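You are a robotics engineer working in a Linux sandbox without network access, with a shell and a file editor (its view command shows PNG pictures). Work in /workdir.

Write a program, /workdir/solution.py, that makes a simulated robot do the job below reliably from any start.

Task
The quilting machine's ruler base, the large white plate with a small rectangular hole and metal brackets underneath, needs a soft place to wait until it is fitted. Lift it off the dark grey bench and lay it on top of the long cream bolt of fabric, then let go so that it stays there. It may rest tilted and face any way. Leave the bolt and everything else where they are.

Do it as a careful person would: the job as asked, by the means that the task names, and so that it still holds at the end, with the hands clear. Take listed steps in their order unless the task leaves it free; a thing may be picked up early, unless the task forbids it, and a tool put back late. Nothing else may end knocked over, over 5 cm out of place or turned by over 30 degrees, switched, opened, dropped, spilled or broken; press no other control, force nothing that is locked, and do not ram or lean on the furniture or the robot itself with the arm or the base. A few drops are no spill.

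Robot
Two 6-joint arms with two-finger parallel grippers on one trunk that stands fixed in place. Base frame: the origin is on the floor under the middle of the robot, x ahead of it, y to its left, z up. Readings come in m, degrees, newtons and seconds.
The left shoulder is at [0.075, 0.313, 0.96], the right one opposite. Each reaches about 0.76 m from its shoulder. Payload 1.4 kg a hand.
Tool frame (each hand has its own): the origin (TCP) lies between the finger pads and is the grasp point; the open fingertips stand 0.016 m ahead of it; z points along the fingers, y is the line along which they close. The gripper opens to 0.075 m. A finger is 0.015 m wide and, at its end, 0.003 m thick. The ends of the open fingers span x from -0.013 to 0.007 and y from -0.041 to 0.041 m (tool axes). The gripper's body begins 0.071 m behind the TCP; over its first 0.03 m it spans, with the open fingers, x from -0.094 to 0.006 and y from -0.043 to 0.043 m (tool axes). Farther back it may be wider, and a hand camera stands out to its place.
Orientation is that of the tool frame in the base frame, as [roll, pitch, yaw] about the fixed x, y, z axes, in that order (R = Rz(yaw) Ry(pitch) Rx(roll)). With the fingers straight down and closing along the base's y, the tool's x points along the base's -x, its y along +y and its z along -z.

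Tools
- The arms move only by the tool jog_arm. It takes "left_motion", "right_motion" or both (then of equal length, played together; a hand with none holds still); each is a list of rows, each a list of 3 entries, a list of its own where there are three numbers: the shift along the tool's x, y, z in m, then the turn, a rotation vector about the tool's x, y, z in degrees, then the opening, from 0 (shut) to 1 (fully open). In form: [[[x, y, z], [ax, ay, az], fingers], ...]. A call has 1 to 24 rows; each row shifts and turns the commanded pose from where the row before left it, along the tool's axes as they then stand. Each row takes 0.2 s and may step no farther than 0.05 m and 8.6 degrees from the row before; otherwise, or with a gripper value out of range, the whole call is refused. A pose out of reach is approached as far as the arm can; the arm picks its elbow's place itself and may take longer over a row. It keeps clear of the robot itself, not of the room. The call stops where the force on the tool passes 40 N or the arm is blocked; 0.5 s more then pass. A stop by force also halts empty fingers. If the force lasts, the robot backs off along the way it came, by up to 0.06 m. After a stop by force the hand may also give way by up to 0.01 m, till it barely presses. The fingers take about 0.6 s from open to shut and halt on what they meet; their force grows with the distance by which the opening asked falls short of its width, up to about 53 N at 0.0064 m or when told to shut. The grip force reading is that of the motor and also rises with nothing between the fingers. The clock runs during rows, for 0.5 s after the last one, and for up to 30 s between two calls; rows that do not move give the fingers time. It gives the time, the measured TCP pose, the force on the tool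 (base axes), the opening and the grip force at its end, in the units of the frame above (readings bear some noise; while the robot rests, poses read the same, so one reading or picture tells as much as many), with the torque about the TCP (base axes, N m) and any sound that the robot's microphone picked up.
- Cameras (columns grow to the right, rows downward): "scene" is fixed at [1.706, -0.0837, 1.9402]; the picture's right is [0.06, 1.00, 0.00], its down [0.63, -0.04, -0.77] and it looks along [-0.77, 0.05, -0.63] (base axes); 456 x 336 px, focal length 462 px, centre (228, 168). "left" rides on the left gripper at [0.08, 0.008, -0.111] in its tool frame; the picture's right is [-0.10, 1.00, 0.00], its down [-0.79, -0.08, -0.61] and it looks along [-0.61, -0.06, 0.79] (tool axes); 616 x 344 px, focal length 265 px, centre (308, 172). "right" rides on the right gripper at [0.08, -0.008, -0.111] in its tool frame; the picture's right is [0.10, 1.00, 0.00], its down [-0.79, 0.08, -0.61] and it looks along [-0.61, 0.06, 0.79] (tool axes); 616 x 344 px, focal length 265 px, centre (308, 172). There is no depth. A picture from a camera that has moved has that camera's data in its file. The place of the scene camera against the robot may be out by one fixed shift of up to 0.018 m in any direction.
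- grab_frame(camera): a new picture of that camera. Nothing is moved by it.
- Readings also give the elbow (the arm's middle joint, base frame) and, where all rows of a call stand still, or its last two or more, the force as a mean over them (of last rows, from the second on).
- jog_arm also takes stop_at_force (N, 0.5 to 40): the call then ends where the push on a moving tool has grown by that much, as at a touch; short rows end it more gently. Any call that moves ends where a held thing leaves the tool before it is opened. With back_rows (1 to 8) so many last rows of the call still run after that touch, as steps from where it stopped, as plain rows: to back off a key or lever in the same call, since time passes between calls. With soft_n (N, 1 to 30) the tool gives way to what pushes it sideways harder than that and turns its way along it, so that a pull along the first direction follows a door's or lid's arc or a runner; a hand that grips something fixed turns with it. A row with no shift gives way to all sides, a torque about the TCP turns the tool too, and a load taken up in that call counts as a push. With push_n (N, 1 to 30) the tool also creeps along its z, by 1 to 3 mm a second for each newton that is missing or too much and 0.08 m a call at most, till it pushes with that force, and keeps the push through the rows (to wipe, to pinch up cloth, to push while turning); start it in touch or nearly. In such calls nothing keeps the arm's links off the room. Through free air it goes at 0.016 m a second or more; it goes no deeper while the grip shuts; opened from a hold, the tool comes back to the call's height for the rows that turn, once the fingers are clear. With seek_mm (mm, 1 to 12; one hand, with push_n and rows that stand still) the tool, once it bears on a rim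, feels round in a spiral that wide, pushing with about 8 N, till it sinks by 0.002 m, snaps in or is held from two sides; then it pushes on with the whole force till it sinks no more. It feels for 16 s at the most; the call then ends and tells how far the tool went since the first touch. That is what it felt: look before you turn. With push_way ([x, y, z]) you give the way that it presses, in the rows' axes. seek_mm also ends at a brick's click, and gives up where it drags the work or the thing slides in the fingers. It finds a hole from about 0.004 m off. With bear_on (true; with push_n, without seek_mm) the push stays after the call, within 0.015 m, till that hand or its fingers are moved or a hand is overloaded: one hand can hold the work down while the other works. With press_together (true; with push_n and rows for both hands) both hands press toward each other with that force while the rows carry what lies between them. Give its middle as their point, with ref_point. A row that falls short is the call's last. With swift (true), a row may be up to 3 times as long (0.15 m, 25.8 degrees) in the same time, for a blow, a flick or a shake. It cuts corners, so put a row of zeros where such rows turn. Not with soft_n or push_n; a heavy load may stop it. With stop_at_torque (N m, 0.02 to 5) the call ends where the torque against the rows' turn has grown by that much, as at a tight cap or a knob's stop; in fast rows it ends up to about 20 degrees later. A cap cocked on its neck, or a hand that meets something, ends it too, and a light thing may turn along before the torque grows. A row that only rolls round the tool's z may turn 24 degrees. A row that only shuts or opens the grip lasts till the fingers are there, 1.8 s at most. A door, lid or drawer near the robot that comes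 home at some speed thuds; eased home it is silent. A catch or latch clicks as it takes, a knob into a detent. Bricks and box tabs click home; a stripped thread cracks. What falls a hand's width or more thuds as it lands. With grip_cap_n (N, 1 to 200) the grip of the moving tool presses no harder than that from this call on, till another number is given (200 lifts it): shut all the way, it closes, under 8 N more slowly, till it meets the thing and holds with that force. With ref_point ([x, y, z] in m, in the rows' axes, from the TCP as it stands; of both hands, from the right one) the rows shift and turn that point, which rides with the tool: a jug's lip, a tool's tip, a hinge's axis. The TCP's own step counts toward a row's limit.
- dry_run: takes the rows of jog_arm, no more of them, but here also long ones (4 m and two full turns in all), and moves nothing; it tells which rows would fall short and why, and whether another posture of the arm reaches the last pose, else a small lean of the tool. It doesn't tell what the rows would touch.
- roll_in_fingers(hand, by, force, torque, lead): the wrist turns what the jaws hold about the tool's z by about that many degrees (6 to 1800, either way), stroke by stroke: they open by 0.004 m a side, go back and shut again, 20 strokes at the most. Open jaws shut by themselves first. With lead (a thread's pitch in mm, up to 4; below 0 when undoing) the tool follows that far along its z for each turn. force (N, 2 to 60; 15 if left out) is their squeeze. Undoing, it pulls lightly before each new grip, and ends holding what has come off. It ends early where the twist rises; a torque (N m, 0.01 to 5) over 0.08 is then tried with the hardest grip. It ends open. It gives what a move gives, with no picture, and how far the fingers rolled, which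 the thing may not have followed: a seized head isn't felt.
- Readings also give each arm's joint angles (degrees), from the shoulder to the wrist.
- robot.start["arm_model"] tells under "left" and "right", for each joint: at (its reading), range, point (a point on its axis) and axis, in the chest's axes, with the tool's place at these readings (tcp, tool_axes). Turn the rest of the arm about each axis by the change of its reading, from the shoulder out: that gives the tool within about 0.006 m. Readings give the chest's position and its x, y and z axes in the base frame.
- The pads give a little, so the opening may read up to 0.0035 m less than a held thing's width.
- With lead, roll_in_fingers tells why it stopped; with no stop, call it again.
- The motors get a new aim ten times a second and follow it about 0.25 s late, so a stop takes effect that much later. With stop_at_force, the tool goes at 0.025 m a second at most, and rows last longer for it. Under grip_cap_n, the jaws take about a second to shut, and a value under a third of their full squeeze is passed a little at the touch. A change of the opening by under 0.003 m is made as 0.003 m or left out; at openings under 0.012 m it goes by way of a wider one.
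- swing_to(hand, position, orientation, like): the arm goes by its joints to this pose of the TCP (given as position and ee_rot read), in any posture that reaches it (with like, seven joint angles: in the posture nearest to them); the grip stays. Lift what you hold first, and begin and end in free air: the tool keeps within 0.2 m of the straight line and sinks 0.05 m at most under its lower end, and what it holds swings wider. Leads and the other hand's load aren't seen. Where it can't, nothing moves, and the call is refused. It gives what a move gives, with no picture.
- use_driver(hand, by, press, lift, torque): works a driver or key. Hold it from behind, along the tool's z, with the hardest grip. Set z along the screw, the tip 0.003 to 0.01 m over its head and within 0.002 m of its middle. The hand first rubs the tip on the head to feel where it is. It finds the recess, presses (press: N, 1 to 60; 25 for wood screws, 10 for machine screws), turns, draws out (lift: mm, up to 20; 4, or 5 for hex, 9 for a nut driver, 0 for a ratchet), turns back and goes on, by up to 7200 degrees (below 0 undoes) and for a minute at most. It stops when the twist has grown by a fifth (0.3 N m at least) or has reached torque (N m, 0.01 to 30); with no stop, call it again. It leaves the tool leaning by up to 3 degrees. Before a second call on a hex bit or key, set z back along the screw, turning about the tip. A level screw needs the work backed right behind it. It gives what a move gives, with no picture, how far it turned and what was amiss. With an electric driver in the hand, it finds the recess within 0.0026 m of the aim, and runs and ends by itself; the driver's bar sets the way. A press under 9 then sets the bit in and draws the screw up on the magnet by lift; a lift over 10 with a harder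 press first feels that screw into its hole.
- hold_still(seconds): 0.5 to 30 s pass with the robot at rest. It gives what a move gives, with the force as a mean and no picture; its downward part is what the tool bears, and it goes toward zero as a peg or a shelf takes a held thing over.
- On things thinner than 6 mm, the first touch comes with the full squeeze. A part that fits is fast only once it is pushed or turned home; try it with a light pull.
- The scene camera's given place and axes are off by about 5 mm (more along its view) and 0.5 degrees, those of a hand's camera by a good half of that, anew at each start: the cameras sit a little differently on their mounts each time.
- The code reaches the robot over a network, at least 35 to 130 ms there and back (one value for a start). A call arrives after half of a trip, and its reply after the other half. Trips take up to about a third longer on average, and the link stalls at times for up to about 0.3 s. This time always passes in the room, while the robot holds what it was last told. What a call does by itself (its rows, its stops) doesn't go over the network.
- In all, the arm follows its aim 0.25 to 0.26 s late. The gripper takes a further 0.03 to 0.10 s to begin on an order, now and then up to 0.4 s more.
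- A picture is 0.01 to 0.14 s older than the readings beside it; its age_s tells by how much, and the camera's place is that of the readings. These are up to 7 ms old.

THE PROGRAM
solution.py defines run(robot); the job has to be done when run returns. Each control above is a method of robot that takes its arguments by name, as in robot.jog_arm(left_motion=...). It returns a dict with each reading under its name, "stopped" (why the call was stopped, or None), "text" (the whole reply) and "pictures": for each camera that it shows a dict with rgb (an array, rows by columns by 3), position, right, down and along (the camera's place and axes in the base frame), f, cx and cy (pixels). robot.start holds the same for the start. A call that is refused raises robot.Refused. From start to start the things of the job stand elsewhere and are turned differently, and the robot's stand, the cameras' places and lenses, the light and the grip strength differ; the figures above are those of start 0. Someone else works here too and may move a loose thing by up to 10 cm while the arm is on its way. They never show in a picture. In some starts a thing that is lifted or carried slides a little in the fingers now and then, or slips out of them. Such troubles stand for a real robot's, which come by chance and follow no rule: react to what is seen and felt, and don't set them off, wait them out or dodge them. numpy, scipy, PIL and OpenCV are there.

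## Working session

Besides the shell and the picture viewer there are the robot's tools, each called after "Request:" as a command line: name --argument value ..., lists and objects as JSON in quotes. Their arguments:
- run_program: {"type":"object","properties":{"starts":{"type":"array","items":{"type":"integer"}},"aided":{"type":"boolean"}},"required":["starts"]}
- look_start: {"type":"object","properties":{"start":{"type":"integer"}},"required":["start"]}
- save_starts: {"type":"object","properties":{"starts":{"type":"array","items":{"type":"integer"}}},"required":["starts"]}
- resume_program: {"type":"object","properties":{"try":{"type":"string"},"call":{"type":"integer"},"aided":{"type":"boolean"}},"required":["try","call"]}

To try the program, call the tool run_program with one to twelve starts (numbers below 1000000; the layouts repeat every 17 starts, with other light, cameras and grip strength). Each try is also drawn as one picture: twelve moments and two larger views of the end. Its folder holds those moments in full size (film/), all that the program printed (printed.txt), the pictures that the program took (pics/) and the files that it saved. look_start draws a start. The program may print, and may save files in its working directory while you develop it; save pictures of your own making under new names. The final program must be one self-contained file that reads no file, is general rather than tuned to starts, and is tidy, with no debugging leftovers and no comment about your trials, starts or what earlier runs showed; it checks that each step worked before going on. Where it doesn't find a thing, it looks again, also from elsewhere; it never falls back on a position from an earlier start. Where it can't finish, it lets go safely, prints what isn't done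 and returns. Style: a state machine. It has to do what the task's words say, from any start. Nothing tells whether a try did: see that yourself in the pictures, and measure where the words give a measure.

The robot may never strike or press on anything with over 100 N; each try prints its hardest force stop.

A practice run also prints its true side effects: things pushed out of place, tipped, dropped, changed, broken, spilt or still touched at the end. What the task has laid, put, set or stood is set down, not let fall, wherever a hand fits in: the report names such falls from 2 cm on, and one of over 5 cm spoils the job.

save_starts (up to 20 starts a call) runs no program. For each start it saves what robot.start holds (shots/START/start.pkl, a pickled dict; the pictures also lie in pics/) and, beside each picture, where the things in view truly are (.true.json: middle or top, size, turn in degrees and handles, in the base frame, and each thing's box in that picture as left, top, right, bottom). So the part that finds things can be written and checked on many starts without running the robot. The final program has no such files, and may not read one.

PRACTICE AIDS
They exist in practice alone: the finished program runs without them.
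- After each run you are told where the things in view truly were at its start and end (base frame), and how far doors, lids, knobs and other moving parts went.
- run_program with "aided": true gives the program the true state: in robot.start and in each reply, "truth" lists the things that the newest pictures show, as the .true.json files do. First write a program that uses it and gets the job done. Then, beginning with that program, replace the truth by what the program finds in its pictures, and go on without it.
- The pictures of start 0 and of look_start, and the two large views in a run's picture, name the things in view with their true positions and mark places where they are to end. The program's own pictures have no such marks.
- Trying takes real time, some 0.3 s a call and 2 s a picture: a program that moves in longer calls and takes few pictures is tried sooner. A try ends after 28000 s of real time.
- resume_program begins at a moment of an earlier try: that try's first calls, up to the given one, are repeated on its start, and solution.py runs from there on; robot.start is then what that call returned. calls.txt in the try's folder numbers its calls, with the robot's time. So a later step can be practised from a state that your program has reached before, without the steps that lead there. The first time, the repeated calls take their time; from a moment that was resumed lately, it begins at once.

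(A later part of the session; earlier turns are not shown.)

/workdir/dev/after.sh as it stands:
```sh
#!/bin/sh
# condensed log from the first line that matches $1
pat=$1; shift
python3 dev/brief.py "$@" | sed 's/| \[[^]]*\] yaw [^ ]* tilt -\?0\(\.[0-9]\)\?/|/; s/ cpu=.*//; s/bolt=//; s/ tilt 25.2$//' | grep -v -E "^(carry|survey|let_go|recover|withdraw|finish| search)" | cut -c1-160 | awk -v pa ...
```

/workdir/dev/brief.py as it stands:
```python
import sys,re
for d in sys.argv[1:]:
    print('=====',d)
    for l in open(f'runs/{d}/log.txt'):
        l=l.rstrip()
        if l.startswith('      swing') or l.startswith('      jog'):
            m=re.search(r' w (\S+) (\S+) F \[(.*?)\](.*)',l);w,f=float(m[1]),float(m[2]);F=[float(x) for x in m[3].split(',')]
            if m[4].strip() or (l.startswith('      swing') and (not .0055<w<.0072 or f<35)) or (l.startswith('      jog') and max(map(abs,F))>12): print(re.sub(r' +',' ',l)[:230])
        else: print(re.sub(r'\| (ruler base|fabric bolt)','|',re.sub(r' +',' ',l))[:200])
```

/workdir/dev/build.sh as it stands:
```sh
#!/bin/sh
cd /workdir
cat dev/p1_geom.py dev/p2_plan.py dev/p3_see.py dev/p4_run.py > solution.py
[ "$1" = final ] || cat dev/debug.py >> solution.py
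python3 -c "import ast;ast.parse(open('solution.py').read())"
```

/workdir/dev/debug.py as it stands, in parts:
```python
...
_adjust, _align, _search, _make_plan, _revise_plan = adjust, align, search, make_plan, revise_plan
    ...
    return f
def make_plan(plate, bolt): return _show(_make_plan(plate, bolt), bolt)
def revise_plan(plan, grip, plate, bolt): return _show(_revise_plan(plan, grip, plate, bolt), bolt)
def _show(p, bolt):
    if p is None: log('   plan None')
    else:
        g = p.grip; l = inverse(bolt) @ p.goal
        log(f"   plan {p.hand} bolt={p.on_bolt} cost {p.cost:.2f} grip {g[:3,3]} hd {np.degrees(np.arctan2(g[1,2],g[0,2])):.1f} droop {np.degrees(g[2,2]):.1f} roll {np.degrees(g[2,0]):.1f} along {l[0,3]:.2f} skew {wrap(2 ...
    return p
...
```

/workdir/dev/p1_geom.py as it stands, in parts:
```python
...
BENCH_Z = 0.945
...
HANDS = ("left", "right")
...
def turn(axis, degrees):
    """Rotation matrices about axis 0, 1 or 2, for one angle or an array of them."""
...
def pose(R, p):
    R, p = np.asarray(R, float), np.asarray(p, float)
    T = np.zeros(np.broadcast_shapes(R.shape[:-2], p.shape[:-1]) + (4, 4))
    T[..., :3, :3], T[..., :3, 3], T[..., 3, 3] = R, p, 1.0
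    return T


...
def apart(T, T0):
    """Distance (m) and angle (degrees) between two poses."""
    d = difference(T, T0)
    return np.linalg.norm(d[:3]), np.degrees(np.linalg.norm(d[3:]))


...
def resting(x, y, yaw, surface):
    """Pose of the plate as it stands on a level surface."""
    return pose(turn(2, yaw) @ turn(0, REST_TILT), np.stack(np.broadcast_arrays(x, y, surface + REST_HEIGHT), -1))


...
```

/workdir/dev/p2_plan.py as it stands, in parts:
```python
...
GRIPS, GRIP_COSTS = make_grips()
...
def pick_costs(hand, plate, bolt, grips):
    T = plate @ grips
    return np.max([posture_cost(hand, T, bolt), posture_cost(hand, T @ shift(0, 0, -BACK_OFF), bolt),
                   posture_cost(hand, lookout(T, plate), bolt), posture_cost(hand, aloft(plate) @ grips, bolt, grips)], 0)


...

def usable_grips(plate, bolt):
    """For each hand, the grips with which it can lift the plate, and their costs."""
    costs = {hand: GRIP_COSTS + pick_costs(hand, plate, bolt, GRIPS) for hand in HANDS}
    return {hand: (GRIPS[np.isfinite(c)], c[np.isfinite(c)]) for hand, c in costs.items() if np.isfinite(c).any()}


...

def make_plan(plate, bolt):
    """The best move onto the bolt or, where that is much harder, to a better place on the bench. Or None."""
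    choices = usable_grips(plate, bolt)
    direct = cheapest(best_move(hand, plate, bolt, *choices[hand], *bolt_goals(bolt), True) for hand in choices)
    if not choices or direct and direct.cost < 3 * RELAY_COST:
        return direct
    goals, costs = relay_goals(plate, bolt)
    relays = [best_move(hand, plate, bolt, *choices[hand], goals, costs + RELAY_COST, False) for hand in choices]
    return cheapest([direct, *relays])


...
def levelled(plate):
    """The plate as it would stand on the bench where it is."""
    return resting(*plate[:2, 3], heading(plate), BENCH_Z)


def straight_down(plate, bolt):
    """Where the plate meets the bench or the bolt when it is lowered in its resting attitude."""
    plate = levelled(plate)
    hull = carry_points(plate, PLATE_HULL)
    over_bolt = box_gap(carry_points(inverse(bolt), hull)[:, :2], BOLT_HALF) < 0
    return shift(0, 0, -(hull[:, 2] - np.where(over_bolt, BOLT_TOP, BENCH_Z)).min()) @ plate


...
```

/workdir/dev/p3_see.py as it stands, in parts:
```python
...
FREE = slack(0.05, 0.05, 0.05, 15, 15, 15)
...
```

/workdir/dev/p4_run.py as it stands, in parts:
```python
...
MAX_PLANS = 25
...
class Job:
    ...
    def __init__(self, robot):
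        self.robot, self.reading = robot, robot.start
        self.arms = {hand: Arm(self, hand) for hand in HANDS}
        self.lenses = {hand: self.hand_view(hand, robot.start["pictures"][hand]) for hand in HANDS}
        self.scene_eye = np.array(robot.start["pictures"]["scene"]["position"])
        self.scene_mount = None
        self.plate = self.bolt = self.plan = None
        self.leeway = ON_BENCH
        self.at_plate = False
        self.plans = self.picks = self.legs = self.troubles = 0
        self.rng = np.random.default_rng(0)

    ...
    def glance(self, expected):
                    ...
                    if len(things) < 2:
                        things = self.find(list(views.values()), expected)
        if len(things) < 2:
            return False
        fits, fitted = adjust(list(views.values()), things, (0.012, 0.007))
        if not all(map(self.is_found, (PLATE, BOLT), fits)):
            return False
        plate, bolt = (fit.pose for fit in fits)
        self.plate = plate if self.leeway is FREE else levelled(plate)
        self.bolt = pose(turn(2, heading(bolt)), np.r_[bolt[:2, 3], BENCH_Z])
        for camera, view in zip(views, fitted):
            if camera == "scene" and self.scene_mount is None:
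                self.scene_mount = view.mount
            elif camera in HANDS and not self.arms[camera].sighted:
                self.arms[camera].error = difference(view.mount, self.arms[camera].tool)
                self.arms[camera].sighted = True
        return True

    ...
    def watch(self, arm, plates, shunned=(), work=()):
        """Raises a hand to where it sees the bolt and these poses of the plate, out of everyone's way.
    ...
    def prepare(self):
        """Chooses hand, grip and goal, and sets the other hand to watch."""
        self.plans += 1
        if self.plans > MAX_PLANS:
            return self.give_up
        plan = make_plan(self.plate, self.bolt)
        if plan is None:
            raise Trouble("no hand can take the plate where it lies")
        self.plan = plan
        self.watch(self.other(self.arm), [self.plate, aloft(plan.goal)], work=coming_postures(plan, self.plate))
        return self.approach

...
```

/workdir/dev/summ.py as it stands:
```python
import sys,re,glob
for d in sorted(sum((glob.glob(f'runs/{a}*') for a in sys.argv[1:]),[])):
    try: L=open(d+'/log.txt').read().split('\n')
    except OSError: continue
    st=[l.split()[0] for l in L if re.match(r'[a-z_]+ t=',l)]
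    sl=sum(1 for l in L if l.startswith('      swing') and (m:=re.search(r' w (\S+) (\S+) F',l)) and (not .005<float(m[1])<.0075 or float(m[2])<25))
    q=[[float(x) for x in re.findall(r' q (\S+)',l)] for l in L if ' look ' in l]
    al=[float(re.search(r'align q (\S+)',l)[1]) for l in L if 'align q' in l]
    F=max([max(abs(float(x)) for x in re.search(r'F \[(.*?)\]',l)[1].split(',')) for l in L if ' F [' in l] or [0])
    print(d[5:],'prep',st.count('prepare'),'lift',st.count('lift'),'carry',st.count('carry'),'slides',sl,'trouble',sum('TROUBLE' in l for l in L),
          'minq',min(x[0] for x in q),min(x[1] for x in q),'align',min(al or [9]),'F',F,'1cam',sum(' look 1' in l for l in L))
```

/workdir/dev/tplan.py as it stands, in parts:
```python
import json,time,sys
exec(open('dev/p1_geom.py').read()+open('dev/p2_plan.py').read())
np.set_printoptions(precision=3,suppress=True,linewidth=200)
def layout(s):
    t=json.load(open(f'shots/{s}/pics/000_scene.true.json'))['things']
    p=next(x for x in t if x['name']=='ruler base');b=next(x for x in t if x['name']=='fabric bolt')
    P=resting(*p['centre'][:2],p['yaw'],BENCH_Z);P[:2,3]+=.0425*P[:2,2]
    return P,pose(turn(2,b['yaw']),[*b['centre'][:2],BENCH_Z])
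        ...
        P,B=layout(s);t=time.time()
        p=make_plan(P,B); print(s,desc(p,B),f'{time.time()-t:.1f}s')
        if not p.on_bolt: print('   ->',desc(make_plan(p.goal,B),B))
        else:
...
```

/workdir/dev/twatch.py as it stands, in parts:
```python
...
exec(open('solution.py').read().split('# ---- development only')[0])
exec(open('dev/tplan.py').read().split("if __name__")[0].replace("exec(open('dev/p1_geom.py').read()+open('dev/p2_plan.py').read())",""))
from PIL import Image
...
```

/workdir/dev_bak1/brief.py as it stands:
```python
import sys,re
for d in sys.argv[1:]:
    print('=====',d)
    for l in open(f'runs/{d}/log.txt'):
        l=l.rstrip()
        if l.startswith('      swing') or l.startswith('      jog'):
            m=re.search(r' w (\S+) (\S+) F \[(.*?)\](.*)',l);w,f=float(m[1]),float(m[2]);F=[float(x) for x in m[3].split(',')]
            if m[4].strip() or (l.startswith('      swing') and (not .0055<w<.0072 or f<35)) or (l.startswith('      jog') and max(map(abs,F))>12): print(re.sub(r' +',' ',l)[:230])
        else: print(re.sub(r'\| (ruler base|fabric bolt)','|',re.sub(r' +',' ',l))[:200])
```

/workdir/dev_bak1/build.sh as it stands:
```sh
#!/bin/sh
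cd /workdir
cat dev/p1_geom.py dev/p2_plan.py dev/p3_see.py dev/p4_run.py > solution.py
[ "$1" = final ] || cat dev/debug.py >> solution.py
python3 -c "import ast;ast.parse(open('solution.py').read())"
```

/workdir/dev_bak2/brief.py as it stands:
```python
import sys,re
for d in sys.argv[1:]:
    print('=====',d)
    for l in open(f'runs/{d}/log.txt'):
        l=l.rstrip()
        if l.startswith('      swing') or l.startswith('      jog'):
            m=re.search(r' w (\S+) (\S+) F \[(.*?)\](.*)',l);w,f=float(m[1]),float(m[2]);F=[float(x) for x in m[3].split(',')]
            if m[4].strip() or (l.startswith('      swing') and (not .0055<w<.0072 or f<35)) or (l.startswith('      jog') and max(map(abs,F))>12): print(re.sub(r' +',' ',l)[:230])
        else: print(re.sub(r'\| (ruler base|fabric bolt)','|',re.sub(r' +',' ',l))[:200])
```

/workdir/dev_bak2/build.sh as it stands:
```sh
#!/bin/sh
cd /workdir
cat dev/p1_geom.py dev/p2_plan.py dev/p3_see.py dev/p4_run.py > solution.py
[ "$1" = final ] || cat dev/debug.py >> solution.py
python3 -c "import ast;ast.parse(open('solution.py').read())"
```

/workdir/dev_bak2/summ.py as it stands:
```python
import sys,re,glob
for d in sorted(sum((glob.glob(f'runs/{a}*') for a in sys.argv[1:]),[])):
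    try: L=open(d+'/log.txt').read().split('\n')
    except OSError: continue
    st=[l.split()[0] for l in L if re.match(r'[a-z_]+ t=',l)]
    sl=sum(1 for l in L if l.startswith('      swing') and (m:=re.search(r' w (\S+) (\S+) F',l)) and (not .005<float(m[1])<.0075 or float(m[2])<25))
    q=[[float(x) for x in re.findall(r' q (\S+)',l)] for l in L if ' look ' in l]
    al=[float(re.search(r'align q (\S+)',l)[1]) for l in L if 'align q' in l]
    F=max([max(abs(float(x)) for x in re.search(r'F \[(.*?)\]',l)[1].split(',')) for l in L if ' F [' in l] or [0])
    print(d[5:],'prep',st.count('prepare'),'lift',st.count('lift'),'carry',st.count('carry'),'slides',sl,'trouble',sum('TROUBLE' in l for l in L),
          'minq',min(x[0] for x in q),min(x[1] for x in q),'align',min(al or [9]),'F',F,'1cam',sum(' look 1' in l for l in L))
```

```bash
cd /workdir && python3 - <<'E'
def sub(f,a,b):
    s=open(f).read(); assert s.count(a)==1,(f,a,s.count(a)); open(f,'w').write(s.replace(a,b))
R='dev/p4_run.py';P='dev/p2_plan.py'
sub(P,'''def usable_grips(plate, bolt):
    """For each hand, the grips with which it can lift the plate, and their costs."""
    costs = {hand: GRIP_COSTS + pick_costs(hand, plate, bolt, GRIPS) for hand in HANDS}
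''','''def usable_grips(plate, bolt, tried):
    """For each hand, the grips with which it can lift the plate, and their costs. Those tried before cost more."""
    costs = {hand: GRIP_COSTS + pick_costs(hand, plate, bolt, GRIPS) for hand in HANDS}
    for plan in tried:
        costs[plan.hand] += 0.25 * (np.abs(GRIPS - plan.grip).sum((1, 2)) < 0.35)
''')
sub(P,'def make_plan(plate, bolt):','def make_plan(plate, bolt, tried):')
sub(P,'choices = usable_grips(plate, bolt)','choices = usable_grips(plate, bolt, tried)')
sub(R,'''        self.plans += 1
        if self.plans > MAX_PLANS:
            return self.give_up
        plan = make_plan(self.plate, self.bolt)
''','''        if len(self.tried) >= MAX_PLANS:
            return self.give_up
        plan = make_plan(self.plate, self.bolt, self.tried)
''')
sub(R,'''        self.plan = plan
        self.watch(''','''        self.plan = plan
        self.tried.append(plan)
        self.watch(''')
sub(R,'self.plans = self.picks = self.legs = self.troubles = 0','self.tried = []\n        self.picks = self.legs = self.troubles = 0')
sub(R,'''        self.plate = plate if self.leeway is FREE else levelled(plate)
''','''        self.plate = same_way_round(plate, expected) if self.leeway is FREE else levelled(plate)
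''')
sub(P,'''def straight_down(plate, bolt):''','''def same_way_round(plate, last):
    """The outline is the same after half a turn. Unless the plate stands as it does at rest, the lesser turn holds."""
    if plate[:3, 0] @ last[:3, 0] < 0 and apart(plate, levelled(plate))[1] > 4:
        return plate @ pose(turn(2, 180), np.zeros(3))
    return plate


def straight_down(plate, bolt):''')
sub('dev/debug.py','def make_plan(plate, bolt): return _show(_make_plan(plate, bolt), bolt)','def make_plan(plate, bolt, t): return _show(_make_plan(plate, bolt, t), bolt)')
s=open('dev/tplan.py').read().replace('make_plan(P,B)','make_plan(P,B,[])').replace('make_plan(p.goal,B)','make_plan(p.goal,B,[])');open('dev/tplan.py','w').write(s)
E
python3 - <<'E'
exec(open('dev/tplan.py').read().split("if __name__")[0])
P,B=layout(0)
for yaw in (-15,3,20):
  print('yaw',yaw,' y:',np.arange(.12,.42,.03).round(2))
  for x in np.arange(.42,.7,.02):
    row=[]
    for y in np.arange(.12,.42,.03):
        c=usable_grips(resting(x,y,yaw,BENCH_Z),B,[])
        row.append('/'.join('%4.1f'%c[h][1].min() if h in c else '  - ' for h in HANDS))
    print('%.2f'%x,*row,sep='  ')
E
```

```text
yaw -15  y: [0.12 0.15 0.18 0.21 0.24 0.27 0.3  0.33 0.36 0.39]
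0.42    - /  -     - /  -     - /  -     - /  -     - /  -     - /  -     - /  -     - /  -     - /  -     - /  - 
0.44   2.7/  -     - /  -     - /  -     - /  -     - /  -     - /  -     - /  -     - /  -     - /  -     - /  - 
0.46   1.2/  -    1.9/  -     - /  -     - /  -     - /  -     - /  -     - /  -     - /  -     - /  -     - /  - 
0.48   0.7/  -    0.9/  -    1.2/  -    2.3/  -    2.4/  -    3.0/  -    2.8/  -    3.6/  -     - /  -     - /  - 
0.50   0.7/  -    0.7/  -    0.9/  -    1.2/  -    1.5/  -    1.3/  -    2.0/  -    2.3/  -    2.9/  -    3.6/  - 
0.52   0.6/  -    0.7/  -    0.9/  -    0.9/  -    1.0/  -    1.1/  -    1.2/  -    1.7/  -    2.0/  -    2.5/  - 
0.54   0.6/  -    0.7/  -    0.8/  -    0.9/  -    0.9/  -    1.0/  -    1.1/  -    1.2/  -    1.6/  -    1.9/  - 
0.56   0.6/  -    0.6/  -    0.7/  -    0.9/  -    0.9/  -    0.9/  -    1.0/  -    1.1/  -    1.1/  -    1.5/  - 
0.58   0.6/  -    0.6/  -    0.7/  -    0.9/  -    0.9/  -    0.9/  -    0.9/  -    1.0/  -    1.1/  -    1.1/  - 
0.60   0.6/  -    0.6/  -    0.6/  -    0.8/  -    0.9/  -    0.9/  -    0.9/  -    0.9/  -    1.0/  -    1.1/  - 
0.62   0.6/  -    0.6/  -    0.6/  -    0.7/  -    0.9/  -    0.9/  -    0.9/  -    0.9/  -    0.9/  -    1.0/  - 
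0.64   0.6/  -    0.6/  -    0.6/  -    0.7/  -    0.8/  -    0.9/  -    0.9/  -    0.9/  -    0.9/  -    0.9/  - 
0.66   0.6/  -    0.6/  -    0.6/  -    0.6/  -    0.8/  -    0.9/  -    0.9/  -    0.9/  -    0.9/  -    0.9/  - 
0.68   0.6/  -    0.6/  -    0.6/  -    0.6/  -    0.8/  -    0.8/  -    0.9/  -    0.9/  -    0.9/  -    0.9/  - 
yaw 3  y: [0.12 0.15 0.18 0.21 0.24 0.27 0.3  0.33 0.36 0.39]
0.42   1.7/  -     - /  -     - /  -     - /  -     - /  -     - /  -     - /  -     - /  -     - /  -     - /  - 
0.44   1.1/  -    2.1/  -     - /  -     - /  -     - /  -     - /  -     - /  -     - /  -     - /  -     - /  - 
0.46   0.6/  -    1.0/  -    2.2/  -     - /  -     - /  -     - /  -     - /  -     - /  -     - /  -     - /  - 
0.48   0.6/ 2.6   0.7/ 2.7   1.0/ 3.0   1.6/ 3.1   1.9/  -    3.0/  -     - /  -    4.0/  -    2.7/  -    2.3/  - 
0.50   0.6/ 2.2   0.6/ 2.2   0.6/ 2.3   0.7/ 2.3   0.7/  -    1.0/  -    1.2/  -    1.2/  -    1.5/  -    1.1/  - 
0.52   0.6/ 1.9   0.6/ 1.9   0.6/ 2.0   0.6/ 2.0   0.7/  -    0.7/  -    0.9/  -    0.9/  -    0.9/  -    0.9/  - 
0.54   0.6/ 1.5   0.6/ 1.6   0.6/ 1.7   0.6/ 2.2   0.6/  -    0.7/  -    0.7/  -    0.9/  -    0.9/  -    0.9/  - 
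0.56   0.6/ 1.2   0.6/ 1.3   0.6/ 1.5   0.6/ 2.3   0.6/  -    0.6/  -    0.7/  -    0.7/  -    0.9/  -    0.9/  - 
0.58   0.6/ 1.1   0.6/ 1.1   0.6/ 1.6   0.6/  -    0.6/  -    0.6/  -    0.6/  -    0.7/  -    0.8/  -    0.9/  - 
0.60   0.6/ 1.1   0.6/ 1.2   0.6/ 2.1   0.6/  -    0.6/  -    0.6/  -    0.6/  -    0.6/  -    0.7/  -    0.9/  - 
0.62   0.6/ 1.1   0.6/ 1.4   0.6/ 2.2   0.6/  -    0.6/  -    0.6/  -    0.6/  -    0.6/  -    0.6/  -    0.7/  - 
0.64   0.6/ 1.5   0.6/ 1.6   0.6/  -    0.6/  -    0.6/  -    0.6/  -    0.6/  -    0.6/  -    0.6/  -    0.7/  - 
0.66   0.6/  -    0.6/  -    0.6/  -    0.6/  -    0.6/  -    0.6/  -    0.6/  -    0.6/  -    0.6/  -    0.6/  - 
0.68   0.6/  -    0.6/  -    0.6/  -    0.6/  -    0.6/  -    0.6/  -    0.6/  -    0.6/  -    0.6/  -    0.6/  - 
yaw 20  y: [0.12 0.15 0.18 0.21 0.24 0.27 0.3  0.33 0.36 0.39]
0.42   1.0/  -    3.6/  -     - /  -     - /  -     - /  -     - /  -     - /  -     - /  -     - /  -     - /  - 
0.44   1.0/  -    1.0/  -    2.3/  -     - /  -     - /  -     - /  -     - /  -     - /  -     - /  -     - /  - 
0.46   0.7/ 2.1   0.7/  -    0.8/  -    1.0/ 2.1   1.8/ 2.2   2.9/ 2.1    - /  -     - /  -     - /  -     - /  - 
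0.48   0.5/ 1.7   0.5/ 1.9   0.4/ 1.5   0.6/ 1.5   1.0/ 1.2   1.6/ 1.5   3.9/ 1.7   3.0/  -    3.0/  -    2.0/  - 
0.50   0.4/ 1.2   0.4/ 1.1   0.4/ 1.1   0.5/ 1.1   0.6/ 1.1   0.7/ 1.2   1.0/ 1.6   1.0/  -    0.8/  -    0.7/  - 
0.52   0.4/ 1.0   0.4/ 1.0   0.5/ 1.0   0.6/ 1.0   0.6/ 1.1   0.6/ 1.2   0.6/ 2.1   0.6/  -    0.6/  -    0.7/  - 
0.54   0.4/ 0.9   0.4/ 0.9   0.5/ 0.9   0.6/ 0.9   0.6/ 1.1   0.6/ 1.3   0.6/ 2.2   0.6/  -    0.6/  -    0.6/  - 
0.56   0.4/ 0.9   0.5/ 0.9   0.6/ 0.9   0.6/ 1.0   0.6/ 1.1   0.6/ 1.5   0.6/  -    0.6/  -    0.6/  -    0.6/  - 
0.58   0.4/ 0.9   0.5/ 0.9   0.6/ 0.9   0.6/ 1.0   0.6/ 1.1   0.6/ 1.6   0.6/  -    0.6/  -    0.6/  -    0.6/  - 
0.60   0.5/ 1.0   0.6/ 1.0   0.6/ 0.9   0.6/ 1.0   0.6/ 1.2   0.6/ 2.1   0.6/  -    0.6/  -    0.6/  -    0.6/  - 
0.62   0.5/ 1.1   0.6/ 1.1   0.6/ 1.1   0.6/ 1.1   0.6/ 1.3   0.6/  -    0.6/  -    0.6/  -    0.6/  -    0.6/  - 
0.64   0.6/ 1.4   0.6/ 1.5   0.6/ 2.3   0.6/ 2.1   0.6/  -    0.6/  -    0.6/  -    0.6/  -    0.6/  -    0.6/  - 
0.66   0.6/ 2.2   0.6/ 2.9   0.6/  -    0.6/  -    0.6/  -    0.6/  -    0.6/  -    0.6/  -    0.6/  -    0.6/  - 
0.68   0.6/  -    0.6/  -    0.6/  -    0.6/  -    0.6/  -    0.6/  -    0.6/  -    0.6/  -    0.6/  -    0.6/  - 
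```

```bash
cd /workdir && sh dev/build.sh
```

```text
(no output)
```

Request:
run_program --starts '[1000,1001,1002,1003,1004,1005,1006,1007,1008,1009,1010,1011]'

```text
start 1000: the program ran to its end; ended at 95 s after 96 calls; force stops 0; side effects: none; picture: runs/024_start1000/film.png
truly, at the start (base frame, m): ruler base middle [0.578, 0.213, 0.974], turned 3.0 degrees; fabric bolt middle [0.723, -0.237, 0.967], turned 132.0 degrees; clamp bracket middle [0.528, 0.24, 1.001], slid to 0.0 (shut -0.002, open 0.0); knurled clamp knob middle [0.525, 0.255, 0.958], turned to 0.0 degrees (shut 0.0, open 1584.0); left bench drawer middle [0.575, 0.424, 0.847], slid to 0.0 (shut 0.0, open 0.34)
truly, at the end (base frame, m): ruler base middle [0.681, -0.176, 1.017], turned 20.0 degrees; fabric bolt middle [0.723, -0.237, 0.966], turned 132.0 degrees
truly, parts that move: clamp bracket slides from -2 (shut) to 0 (open) mm: 0 at the start, 0 to 0 on the way, 0 at the end; knurled clamp knob turns from 0 (shut) to 1584 (open) degrees: 0 at the start, 0 to 1.9 on the way, 1.3 at the end; left bench drawer slides from 0 (shut) to 340 (open) mm: 0 at the start, 0 to 0 on the way, 0 at the end; right bench drawer slides from 0 (shut) to 340 (open) mm: 0 at the start, 0 to 0 on the way, 0 at the end
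Done: the ruler base lies on the bolt.

start 1001: the program ran to its end; ended at 76 s after 87 calls; force stops 0; side effects: none; picture: runs/024_start1001/film.png
truly, at the start (base frame, m): ruler base middle [0.528, 0.263, 0.974], turned 3.0 degrees; fabric bolt middle [0.621, -0.195, 0.967], turned 82.0 degrees; clamp bracket middle [0.478, 0.29, 1.001], slid to 0.0 (shut -0.002, open 0.0); left bench drawer middle [0.525, 0.474, 0.847], slid to 0.0 (shut 0.0, open 0.34); terry wiping pad middle [0.65, 0.59, 0.956]
truly, at the end (base frame, m): ruler base middle [0.629, -0.182, 1.017], turned -9.0 degrees; fabric bolt middle [0.621, -0.195, 0.966], turned 83.0 degrees
truly, parts that move: clamp bracket slides from -2 (shut) to 0 (open) mm: 0 at the start, 0 to 0 on the way, 0 at the end; left bench drawer slides from 0 (shut) to 340 (open) mm: 0 at the start, 0 to 0 on the way, 0 at the end; knurled clamp knob turns from 0 (shut) to 1584 (open) degrees: 0 at the start, 0 to 0 on the way, 0 at the end; right bench drawer slides from 0 (shut) to 340 (open) mm: 0 at the start, 0 to 0 on the way, 0 at the end
Done: the ruler base lies on the bolt.

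start 1002: the program ran to its end; ended at 94 s after 98 calls; force stops 0; side effects: none; picture: runs/024_start1002/film.png
truly, at the start (base frame, m): ruler base middle [0.528, 0.263, 0.974], turned 3.0 degrees; fabric bolt middle [0.628, -0.203, 0.967], turned 138.0 degrees; clamp bracket middle [0.478, 0.29, 1.001], slid to 0.0 (shut -0.002, open 0.0); left bench drawer middle [0.525, 0.474, 0.847], slid to 0.0 (shut 0.0, open 0.34); hex key middle [0.65, 0.45, 0.947], turned -80.0 degrees; terry wiping pad middle [0.65, 0.59, 0.956]
truly, at the end (base frame, m): ruler base middle [0.602, -0.18, 1.016], turned 25.0 degrees; fabric bolt middle [0.628, -0.203, 0.966], turned 137.0 degrees; clamp bracket middle [0.545, -0.174, 1.043], slid to 0.0 (shut -0.002, open 0.0)
truly, parts that move: clamp bracket slides from -2 (shut) to 0 (open) mm: 0 at the start, 0 to 0 on the way, 0 at the end; left bench drawer slides from 0 (shut) to 340 (open) mm: 0 at the start, 0 to 0 on the way, 0 at the end; knurled clamp knob turns from 0 (shut) to 1584 (open) degrees: 0 at the start, 0 to 1.1 on the way, 1.1 at the end
Done: the ruler base lies on the bolt.

start 1003: the program ran to its end; ended at 91 s after 98 calls; force stops 0; side effects: none; picture: runs/024_start1003/film.png
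truly, at the start (base frame, m): ruler base middle [0.528, 0.263, 0.974], turned 3.0 degrees; fabric bolt middle [0.647, -0.126, 0.967], turned 153.0 degrees; clamp bracket middle [0.478, 0.29, 1.001], slid to 0.0 (shut -0.002, open 0.0); left bench drawer middle [0.525, 0.474, 0.847], slid to 0.0 (shut 0.0, open 0.34); hex key middle [0.65, 0.45, 0.947], turned -80.0 degrees; terry wiping pad middle [0.65, 0.59, 0.956]
truly, at the end (base frame, m): ruler base middle [0.634, -0.112, 1.016], turned 31.0 degrees; fabric bolt middle [0.647, -0.126, 0.966], turned 153.0 degrees
truly, parts that move: clamp bracket slides from -2 (shut) to 0 (open) mm: 0 at the start, 0 to 0 on the way, 0 at the end; left bench drawer slides from 0 (shut) to 340 (open) mm: 0 at the start, 0 to 0 on the way, 0 at the end; knurled clamp knob turns from 0 (shut) to 1584 (open) degrees: 0 at the start, 0 to 1.5 on the way, 1 at the end
Done: the ruler base lies on the bolt.

start 1004: the program ran to its end; ended at 98 s after 102 calls; force stops 0; side effects: none; picture: runs/024_start1004/film.png
truly, at the start (base frame, m): ruler base middle [0.528, 0.263, 0.974], turned 3.0 degrees; fabric bolt middle [0.586, -0.223, 0.967], turned 114.0 degrees; clamp bracket middle [0.478, 0.29, 1.001], slid to 0.0 (shut -0.002, open 0.0); left bench drawer middle [0.525, 0.474, 0.847], slid to 0.0 (shut 0.0, open 0.34); hex key middle [0.65, 0.45, 0.947], turned -80.0 degrees
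truly, at the end (base frame, m): ruler base middle [0.573, -0.212, 1.017], turned 22.0 degrees; fabric bolt middle [0.586, -0.223, 0.966], turned 114.0 degrees; clamp bracket middle [0.517, -0.203, 1.043], slid to -0.0 (shut -0.002, open 0.0)
truly, parts that move: clamp bracket slides from -2 (shut) to 0 (open) mm: 0 at the start, 0 to 0 on the way, -0 at the end; left bench drawer slides from 0 (shut) to 340 (open) mm: 0 at the start, 0 to 0 on the way, 0 at the end; knurled clamp knob turns from 0 (shut) to 1584 (open) degrees: 0 at the start, 0 to 0 on the way, 0 at the end
Done: the ruler base lies on the bolt.

start 1005: the program ran to its end; ended at 93 s after 101 calls; force stops 0; side effects: none; picture: runs/024_start1005/film.png
truly, at the start (base frame, m): ruler base middle [0.528, 0.263, 0.974], turned 3.0 degrees; fabric bolt middle [0.622, -0.188, 0.967], turned -18.0 degrees; clamp bracket middle [0.478, 0.29, 1.001], slid to 0.0 (shut -0.002, open 0.0); left bench drawer middle [0.525, 0.474, 0.847], slid to 0.0 (shut 0.0, open 0.34); terry wiping pad middle [0.65, 0.59, 0.956]
truly, at the end (base frame, m): ruler base middle [0.591, -0.172, 1.016], turned 31.0 degrees; fabric bolt middle [0.622, -0.188, 0.966], turned -18.0 degrees
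truly, parts that move: clamp bracket slides from -2 (shut) to 0 (open) mm: 0 at the start, 0 to 0 on the way, 0 at the end; left bench drawer slides from 0 (shut) to 340 (open) mm: 0 at the start, 0 to 0 on the way, 0 at the end; knurled clamp knob turns from 0 (shut) to 1584 (open) degrees: 0 at the start, 0 to 0.4 on the way, 0.4 at the end; right bench drawer slides from 0 (shut) to 340 (open) mm: 0 at the start, 0 to 0 on the way, 0 at the end
Done: the ruler base lies on the bolt.

start 1006: the program ran to its end; ended at 92 s after 97 calls; force stops 0; side effects: none; picture: runs/024_start1006/film.png
truly, at the start (base frame, m): ruler base middle [0.528, 0.263, 0.974], turned 3.0 degrees; fabric bolt middle [0.709, -0.194, 0.967], turned 144.0 degrees; clamp bracket middle [0.478, 0.29, 1.001], slid to 0.0 (shut -0.002, open 0.0); left bench drawer middle [0.525, 0.474, 0.847], slid to 0.0 (shut 0.0, open 0.34); terry wiping pad middle [0.65, 0.59, 0.956]
truly, at the end (base frame, m): ruler base middle [0.666, -0.154, 1.016], turned 26.0 degrees; fabric bolt middle [0.709, -0.194, 0.966], turned 144.0 degrees
truly, parts that move: clamp bracket slides from -2 (shut) to 0 (open) mm: 0 at the start, 0 to 0 on the way, 0 at the end; left bench drawer slides from 0 (shut) to 340 (open) mm: 0 at the start, 0 to 0 on the way, 0 at the end; knurled clamp knob turns from 0 (shut) to 1584 (open) degrees: 0 at the start, 0 to 1.4 on the way, 1.3 at the end; right bench drawer slides from 0 (shut) to 340 (open) mm: 0 at the start, 0 to 0 on the way, 0 at the end
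Done: the ruler base lies on the bolt.

start 1007: the program ran to its end; ended at 132 s after 137 calls; force stops 0; side effects: none; picture: runs/024_start1007/film.png
truly, at the start (base frame, m): ruler base middle [0.528, 0.263, 0.974], turned 3.0 degrees; fabric bolt middle [0.592, -0.216, 0.967], turned -156.0 degrees; left bench drawer middle [0.525, 0.474, 0.847], slid to 0.0 (shut 0.0, open 0.34); hex key middle [0.65, 0.45, 0.947], turned -80.0 degrees; right bench drawer middle [0.525, -0.094, 0.847], slid to 0.0 (shut 0.0, open 0.34)
truly, at the end (base frame, m): ruler base middle [0.583, -0.216, 1.017], turned -57.0 degrees; fabric bolt middle [0.592, -0.216, 0.966], turned -156.0 degrees
truly, parts that move: left bench drawer slides from 0 (shut) to 340 (open) mm: 0 at the start, 0 to 0 on the way, 0 at the end; right bench drawer slides from 0 (shut) to 340 (open) mm: 0 at the start, 0 to 0 on the way, 0 at the end; knurled clamp knob turns from 0 (shut) to 1584 (open) degrees: 0 at the start, 0 to 0 on the way, 0 at the end; clamp bracket slides from -2 (shut) to 0 (open) mm: -0 at the start, -0 to -0 on the way, -0 at the end
take: the plate moved or the fingers didn't shut on it
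take: the plate moved or the fingers didn't shut on it
Done: the ruler base lies on the bolt.

start 1008: the program ran to its end; ended at 87 s after 96 calls; force stops 0; side effects: none; picture: runs/024_start1008/film.png
truly, at the start (base frame, m): ruler base middle [0.578, 0.263, 0.974], turned 3.0 degrees; fabric bolt middle [0.767, -0.182, 0.967], turned 154.0 degrees; clamp bracket middle [0.528, 0.29, 1.001], slid to 0.0 (shut -0.002, open 0.0); knurled clamp knob middle [0.525, 0.305, 0.958], turned to 0.0 degrees (shut 0.0, open 1584.0); left bench drawer middle [0.575, 0.474, 0.847], slid to 0.0 (shut 0.0, open 0.34); hex key middle [0.7, 0.45, 0.947], turned -80.0 degrees
truly, at the end (base frame, m): ruler base middle [0.685, -0.136, 1.016], turned 27.0 degrees; fabric bolt middle [0.767, -0.182, 0.966], turned 154.0 degrees
truly, parts that move: clamp bracket slides from -2 (shut) to 0 (open) mm: 0 at the start, 0 to 0 on the way, 0 at the end; knurled clamp knob turns from 0 (shut) to 1584 (open) degrees: 0 at the start, 0 to 0.5 on the way, 0.5 at the end; left bench drawer slides from 0 (shut) to 340 (open) mm: 0 at the start, 0 to 0 on the way, 0 at the end
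Done: the ruler base lies on the bolt.

start 1009: the program ran to its end; ended at 69 s after 75 calls; force stops 0; side effects: none; picture: runs/024_start1009/film.png
truly, at the start (base frame, m): ruler base middle [0.578, 0.263, 0.974], turned 3.0 degrees; fabric bolt middle [0.688, -0.178, 0.967], turned -99.0 degrees; clamp bracket middle [0.528, 0.29, 1.001], slid to 0.0 (shut -0.002, open 0.0); knurled clamp knob middle [0.525, 0.305, 0.958], turned to 0.0 degrees (shut 0.0, open 1584.0); left bench drawer middle [0.575, 0.474, 0.847], slid to 0.0 (shut 0.0, open 0.34)
truly, at the end (base frame, m): ruler base middle [0.69, -0.163, 1.017], turned -10.0 degrees; fabric bolt middle [0.688, -0.178, 0.966], turned -99.0 degrees
truly, parts that move: clamp bracket slides from -2 (shut) to 0 (open) mm: 0 at the start, 0 to 0 on the way, 0 at the end; knurled clamp knob turns from 0 (shut) to 1584 (open) degrees: 0 at the start, 0 to 0 on the way, 0 at the end; left bench drawer slides from 0 (shut) to 340 (open) mm: 0 at the start, 0 to 0 on the way, 0 at the end
Done: the ruler base lies on the bolt.

start 1010: the program ran to its end; ended at 163 s after 165 calls; force stops 0; side effects: none; picture: runs/024_start1010/film.png
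truly, at the start (base frame, m): ruler base middle [0.578, 0.213, 0.974], turned 3.0 degrees; fabric bolt middle [0.798, -0.216, 0.967], turned 22.0 degrees; clamp bracket middle [0.528, 0.24, 1.001], slid to 0.0 (shut -0.002, open 0.0); knurled clamp knob middle [0.525, 0.255, 0.958], turned to 0.0 degrees (shut 0.0, open 1584.0); left bench drawer middle [0.575, 0.424, 0.847], slid to 0.0 (shut 0.0, open 0.34)
truly, at the end (base frame, m): ruler base middle [0.784, -0.214, 1.016], turned 75.0 degrees; fabric bolt middle [0.798, -0.216, 0.966], turned 22.0 degrees; clamp bracket middle [0.743, -0.254, 1.043], slid to 0.0 (shut -0.002, open 0.0); knurled clamp knob middle [0.727, -0.252, 1.0], turned to 0.1 degrees (shut 0.0, open 1584.0)
truly, parts that move: clamp bracket slides from -2 (shut) to 0 (open) mm: 0 at the start, 0 to 0 on the way, 0 at the end; knurled clamp knob turns from 0 (shut) to 1584 (open) degrees: 0 at the start, 0 to 0.1 on the way, 0.1 at the end; left bench drawer slides from 0 (shut) to 340 (open) mm: 0 at the start, 0 to 0 on the way, 0 at the end; right bench drawer slides from 0 (shut) to 340 (open) mm: 0 at the start, 0 to 0 on the way, 0 at the end
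Done: the ruler base lies on the bolt.

start 1011: the program ran to its end; ended at 84 s after 88 calls; force stops 0; side effects: none; picture: runs/024_start1011/film.png
truly, at the start (base frame, m): ruler base middle [0.528, 0.263, 0.974], turned 3.0 degrees; fabric bolt middle [0.694, -0.083, 0.967], turned 11.0 degrees; knurled clamp knob middle [0.475, 0.305, 0.958], turned to 0.0 degrees (shut 0.0, open 1584.0); clamp bracket middle [0.478, 0.29, 1.001], slid to 0.0 (shut -0.002, open 0.0); left bench drawer middle [0.525, 0.474, 0.847], slid to 0.0 (shut 0.0, open 0.34); terry wiping pad middle [0.65, 0.59, 0.956]
truly, at the end (base frame, m): ruler base middle [0.649, -0.094, 1.017], turned -54.0 degrees; fabric bolt middle [0.694, -0.083, 0.966], turned 11.0 degrees; clamp bracket middle [0.645, -0.038, 1.043], slid to 0.0 (shut -0.002, open 0.0)
truly, parts that move: knurled clamp knob turns from 0 (shut) to 1584 (open) degrees: 0 at the start, 0 to 0 on the way, 0 at the end; clamp bracket slides from -2 (shut) to 0 (open) mm: 0 at the start, 0 to 0 on the way, 0 at the end; left bench drawer slides from 0 (shut) to 340 (open) mm: 0 at the start, 0 to 0 on the way, 0 at the end
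Done: the ruler base lies on the bolt.
```

```bash
cd /workdir && python3 dev/summ.py 024
```

```text
024_start1000 prep 1 lift 1 carry 5 slides 1 trouble 0 minq 0.95 0.38 align 0.31 F 14.8 1cam 1
024_start1001 prep 1 lift 1 carry 6 slides 1 trouble 0 minq 1.0 0.32 align 0.48 F 14.1 1cam 1
024_start1002 prep 1 lift 1 carry 4 slides 0 trouble 0 minq 1.0 0.29 align 0.3 F 14.6 1cam 1
024_start1003 prep 1 lift 1 carry 4 slides 0 trouble 0 minq 1.0 0.41 align 0.31 F 14.7 1cam 1
024_start1004 prep 1 lift 1 carry 4 slides 0 trouble 0 minq 0.91 0.54 align 0.33 F 16.3 1cam 1
024_start1005 prep 1 lift 1 carry 4 slides 0 trouble 0 minq 1.0 0.27 align 0.39 F 14.8 1cam 1
024_start1006 prep 1 lift 1 carry 4 slides 0 trouble 0 minq 1.0 0.47 align 0.13 F 15.2 1cam 1
024_start1007 prep 3 lift 1 carry 10 slides 1 trouble 0 minq 0.7 0.56 align 0.38 F 15.9 1cam 1
024_start1008 prep 1 lift 1 carry 4 slides 0 trouble 0 minq 0.99 0.56 align 0.29 F 14.6 1cam 1
024_start1009 prep 1 lift 1 carry 4 slides 0 trouble 0 minq 0.98 0.48 align 0.51 F 15.6 1cam 1
024_start1010 prep 2 lift 2 carry 5 slides 0 trouble 0 minq 0.54 0.35 align 0.53 F 15.4 1cam 1
024_start1011 prep 1 lift 1 carry 4 slides 0 trouble 0 minq 1.0 0.56 align 0.52 F 18.7 1cam 1
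```

```bash
cd /workdir && sh dev/after.sh "survey|v1 " 024_start1007 | head -70; grep -B1 -A7 "^take" runs/024_start1007/log.txt | grep jog | cut -c1-200
```

```text
===== 024_start1007
 v1 look 1 | [0.539 0.238 1.013] yaw 2.6 tilt 25.2 q 0.70 d 0.12 | q 1.00 d 0.05
prepare t=0.0
 plan left True cost 1.03 grip [-0.136 0.09 -0.004] hd -35.0 droop 0.0 roll -0.0 along -0.04 skew -25 goal [ 0.567 -0.238 1.057] yaw -40.5
approach t=6.3
 v2 align q 0.76 [ 0.001 -0.002 -0. ] [-2.2 -1. 0.9]
 v3 look 2 | [0.539 0.239 1.013] yaw 2.5 tilt 25.1 q 1.19 d 0.10 | q 1.38 d 0.04
 v4 align q 0.39 [ 0.007 -0.008 0.001] [-4. 4.6 0.2]
take t=11.7
 v5 look 2 | [0.539 0.239 1.013] yaw 2.6 tilt 25.1 q 1.34 d 0.05 | q 1.36 d 0.04
 v6 look 2 | [0.544 0.236 1.013] yaw 2.7 tilt 25.1 q 1.22 d 0.10 | q 1.38 d 0.03
 v7 look 2 | [0.544 0.236 1.013] yaw 2.9 tilt 25.1 q 1.35 d 0.05 | q 1.38 d 0.03
prepare t=25.1
 plan left True cost 1.06 grip [-0.133 0.085 -0.004] hd -25.0 droop 0.0 roll -0.0 along -0.02 skew -20 goal [ 0.585 -0.229 1.057] yaw -45.3
approach t=27.4
 v8 align q 0.86 [ 0.001 -0. -0.002] [ 0.4 0.2 -0.3]
 v9 look 2 | [0.545 0.234 1.013] yaw 2.9 tilt 25.1 q 1.11 d 0.09 | q 1.42 d 0.04
 v10 align q 0.38 [-0.001 0.003 -0.001] [ 0.4 1.5 -1.5]
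take t=31.6
 v11 look 2 | [0.544 0.235 1.013] yaw 2.9 tilt 25.1 q 1.24 d 0.04 | q 1.42 d 0.03
 v12 look 2 | [0.546 0.234 1.012] yaw 2.8 tilt 25.4 q 1.09 d 0.11 | q 1.42 d 0.03
 v13 look 2 | [0.547 0.233 1.013] yaw 2.7 tilt 25.1 q 1.22 d 0.06 | q 1.44 d 0.03
prepare t=44.9
 plan left True cost 1.12 grip [-0.135 0.058 -0.004] hd -15.0 droop 0.0 roll -0.0 along -0.02 skew -10 goal [ 0.586 -0.232 1.057] yaw -55.3
approach t=47.8
 v14 align q 0.80 [ 0.001 0. -0.002] [ 0.2 0.6 -0.3]
 v15 look 2 | [0.546 0.233 1.013] yaw 2.7 tilt 25.1 q 1.31 d 0.04 | q 1.41 d 0.03
 v16 align q 0.44 [-0.003 0.011 -0.003] [ 1.6 2.3 -2.8]
take t=55.4
 v17 look 2 | [0.546 0.233 1.013] yaw 2.7 tilt 25.0 q 1.36 d 0.03 | q 1.41 d 0.03
 v18 look 2 | [0.548 0.232 1.012] yaw 2.5 tilt 25.4 q 1.18 d 0.11 | q 1.41 d 0.03
lift t=64.3
 swing l t 70.3 q [-10.9 -32.8 161.5 -48.1 72.4 65.1] off [ 0.1 -2.5 -3.1 -14.7 0.2 1.5] e [ 0.02 0.004 -0.093] w 0.0233 6.8 F [3.3, -0.1, -9.5]
 v19 look 2 | [0.541 0.205 1.042] yaw -11.1 tilt 27.6 q 1.17 d 0.09 | q 1.41 d 0.03
 plan left True cost 0.06 grip [-0.156 0.057 0.023] hd 7.5 droop 6.5 roll -1.2 along -0.02 skew -10 goal [ 0.586 -0.231 1.057] yaw -55.4
 v20 look 2 | [0.542 0.207 1.093] yaw -10.4 tilt 25.8 q 1.08 d 0.11 | q 1.41 d 0.03
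 plan left True cost 0.05 grip [-0.156 0.058 0.024] hd 7.7 droop 7.1 roll -0.9 along -0.02 skew -10 goal [ 0.586 -0.231 1.057] yaw -55.4
 v21 look 2 | [0.598 0.097 1.095] yaw -24.3 tilt 24.9 q 1.08 d 0.07 | q 1.20 d 0.04
 plan left True cost 0.05 grip [-0.156 0.047 0.026] hd 7.4 droop 7.6 roll -1.1 along -0.02 skew -10 goal [ 0.586 -0.23 1.057] yaw -55.4
 v22 look 2 | [ 0.617 -0.05 1.096] yaw -39.7 tilt 25.4 q 1.10 d 0.09 | q 0.79 d 0.06
 plan left True cost 0.12 grip [-0.153 0.041 0.03 ] hd 7.4 droop 7.4 roll -1.3 along -0.02 skew -10 goal [ 0.588 -0.232 1.057] yaw -56.3
 v23 look 2 | [ 0.578 -0.227 1.087] yaw -62.1 tilt 25.7 q 1.22 d 0.06 | q 0.57 d 0.09
 plan left True cost 0.12 grip [-0.149 0.034 0.037] hd 13.8 droop 7.5 roll -1.4 along -0.02 skew -10 goal [ 0.586 -0.23 1.057] yaw -55.5
 v24 look 2 | [ 0.589 -0.236 1.067] yaw -55.6 tilt 25.2 q 1.20 d 0.07 | q 0.60 d 0.09
 plan left True cost 0.05 grip [-0.151 0.038 0.04 ] hd 14.2 droop 7.9 roll -0.5 along -0.02 skew -10 goal [ 0.586 -0.23 1.057] yaw -55.5
 v25 look 2 | [ 0.589 -0.236 1.068] yaw -55.5 tilt 24.9 q 1.21 d 0.07 | q 0.58 d 0.11
 plan left True cost 0.05 grip [-0.151 0.038 0.04 ] hd 14.2 droop 8.0 roll -0.4 along -0.02 skew -10 goal [ 0.586 -0.23 1.057] yaw -55.5
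 v26 look 2 | [ 0.59 -0.236 1.071] yaw -55.5 tilt 24.5 q 1.21 d 0.07 | q 0.56 d 0.12
 plan left True cost 0.05 grip [-0.151 0.036 0.04 ] hd 14.1 droop 7.9 roll -0.5 along -0.02 skew -10 goal [ 0.587 -0.23 1.057] yaw -55.5
 v27 look 2 | [ 0.59 -0.237 1.076] yaw -55.4 tilt 24.6 q 1.19 d 0.08 | q 0.56 d 0.12
 plan left True cost 0.05 grip [-0.151 0.037 0.04 ] hd 14.1 droop 7.9 roll -0.5 along -0.02 skew -10 goal [ 0.586 -0.23 1.057] yaw -55.5
 v28 look 2 | [ 0.588 -0.235 1.094] yaw -55.4 tilt 25.3 q 1.17 d 0.09 | q 0.58 d 0.10
 plan left True cost 0.05 grip [-0.152 0.04 0.04 ] hd 14.3 droop 8.0 roll -0.5 along -0.02 skew -10 goal [ 0.586 -0.23 1.057] yaw -55.5
set_down t=106.3
 v29 look 2 | [ 0.579 -0.231 1.057] yaw -57.0 tilt 25.8 q 1.18 d 0.10 | q 0.59 d 0.09
 v30 look 2 | [ 0.579 -0.23 1.055] yaw -57.0 tilt 25.3 q 1.33 d 0.07 | q 0.58 d 0.10
 v31 align q 0.71 [ 0.002 -0.002 -0.002] [ 0.1 -3.6 4.4]
 v32 look 3 | [ 0.579 -0.23 1.055] yaw -57.0 tilt 25.4 q 1.70 d 0.11 | q 0.75 d 0.07
      jog_a l t 13.7 q [-55.  -17.7 125.5  46.3  14.   -0.6] off [ 0.1 -0.3  0.9 -2.1 -0.4  1.7] e [-0.001  0.     0.   ] w 0.06 0.1 F [-0.6, 4.0, 2.0]  
      jog_a l t 14.5 q [-55.  -17.9 126.5  43.3  13.7   1.9] off [ 0.1 -0.3  0.6 -0.7 -0.4  0.5] e [ 0.     0.002 -0.   ] w 0.06 0.0 F [-0.3, 3.6, 0.5]  
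      jog_a l t 17.4 q [-33.3 -17.2 139.4 -10.3  30.   43.9] off [ 0.9  1.  -0.2  1.1  1.1 -1.6] e [-0.003  0.002  0.008] w 0.0598 0.1 F [-6.2, 0.2, 1.9]  
      jog_a l t 18.2 q [-32.4 -16.5 138.7  -8.8  31.   41.6] off [ 0.6  1.   0.4  0.3  0.9 -0.4] e [-0.001  0.002  0.009] w 0.06 0.0 F [-2.6, -0.6, 0.2]  
      jog_a l t 20.4 q [-32.2 -15.9 138.4 -10.5  29.8  42.6] off [ 0.4  0.4  0.7  2.   2.1 -1.4] e [ 0.    -0.     0.013] w 0.0374 52.6 F [-2.8, -0.2, -0.6]  
      jog_a l t 33.7 q [-51.2 -40.3 152.8  -5.7  21.4  46.3] off [ 0.2 -0.1  0.5 -1.6  0.2  0.6] e [-0.001  0.     0.   ] w 0.0605 0.1 F [1.3, 1.3, 1.2]  
      jog_a l t 34.5 q [-51.2 -40.4 153.4  -8.3  21.4  47.1] off [ 0.3 -0.   0.3  0.   0.4  0.1] e [-0.     0.     0.001] w 0.0605 0.0 F [-1.2, -0.7, 1.4]  
      jog_a l t 37.1 q [-28.  -23.7 152.9 -30.6  44.3  55.5] off [ 0.7  0.7 -0.6 -0.6  0.6  0.2] e [-0.004  0.001 -0.002] w 0.0605 0.1 F [-4.0, -1.4, -0.9]  
      jog_a l t 38.0 q [-27.6 -23.5 152.5 -31.   44.6  55.6] off [ 0.8  1.  -0.7 -0.5  0.7  0.3] e [-0.005  0.001 -0.001] w 0.0605 0.0 F [-5.7, -0.9, 0.2]  
      jog_a l t 40.2 q [-27.4 -22.9 152.  -32.8  43.9  57.3] off [ 0.6  0.4 -0.2  1.3  1.4 -1.4] e [-0.003 -0.001  0.006] w 0.0372 52.8 F [-1.5, -0.3, -0.4]  
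      jog_a l t 57.6 q [-30.2 -67.9 171.1 -14.8  52.5  63.8] off [-0.   0.   0.4 -1.2  0.3  0.1] e [-0.001 -0.001 -0.001] w 0.0602 0.1 F [-2.8, -0.5, -1.5]  
      jog_a l t 58.5 q [-30.2 -67.9 171.2 -15.8  52.8  63.9] off [ 0.1  0.   0.7 -1.1  0.4  0. ] e [-0.001 -0.001  0.002] w 0.0602 0.0 F [-2.2, -0.5, 1.3]  
      jog_a l t 61.1 q [-11.8 -28.  166.8 -51.1  71.3  63.4] off [ 0.8  0.4 -0.7  0.7  0.7 -0.3] e [-0.003  0.002 -0.001] w 0.0602 0.1 F [-4.7, -0.3, -2.0]  
      jog_a l t 61.9 q [-11.1 -27.9 166.4 -50.8  72.5  63.2] off [ 0.7  0.4 -0.9  1.   0.1 -0.3] e [-0.003  0.003 -0.001] w 0.0602 0.1 F [-3.2, 1.8, -1.6]  
      jog_a l t 64.3 q [-10.8 -28.4 165.5 -51.2  72.1  64.1] off [ 0.4  0.9  0.   1.4  0.5 -1.2] e [-0.002  0.     0.011] w 0.0062 53.3 F [-4.4, -0.6, 2.6]  
```

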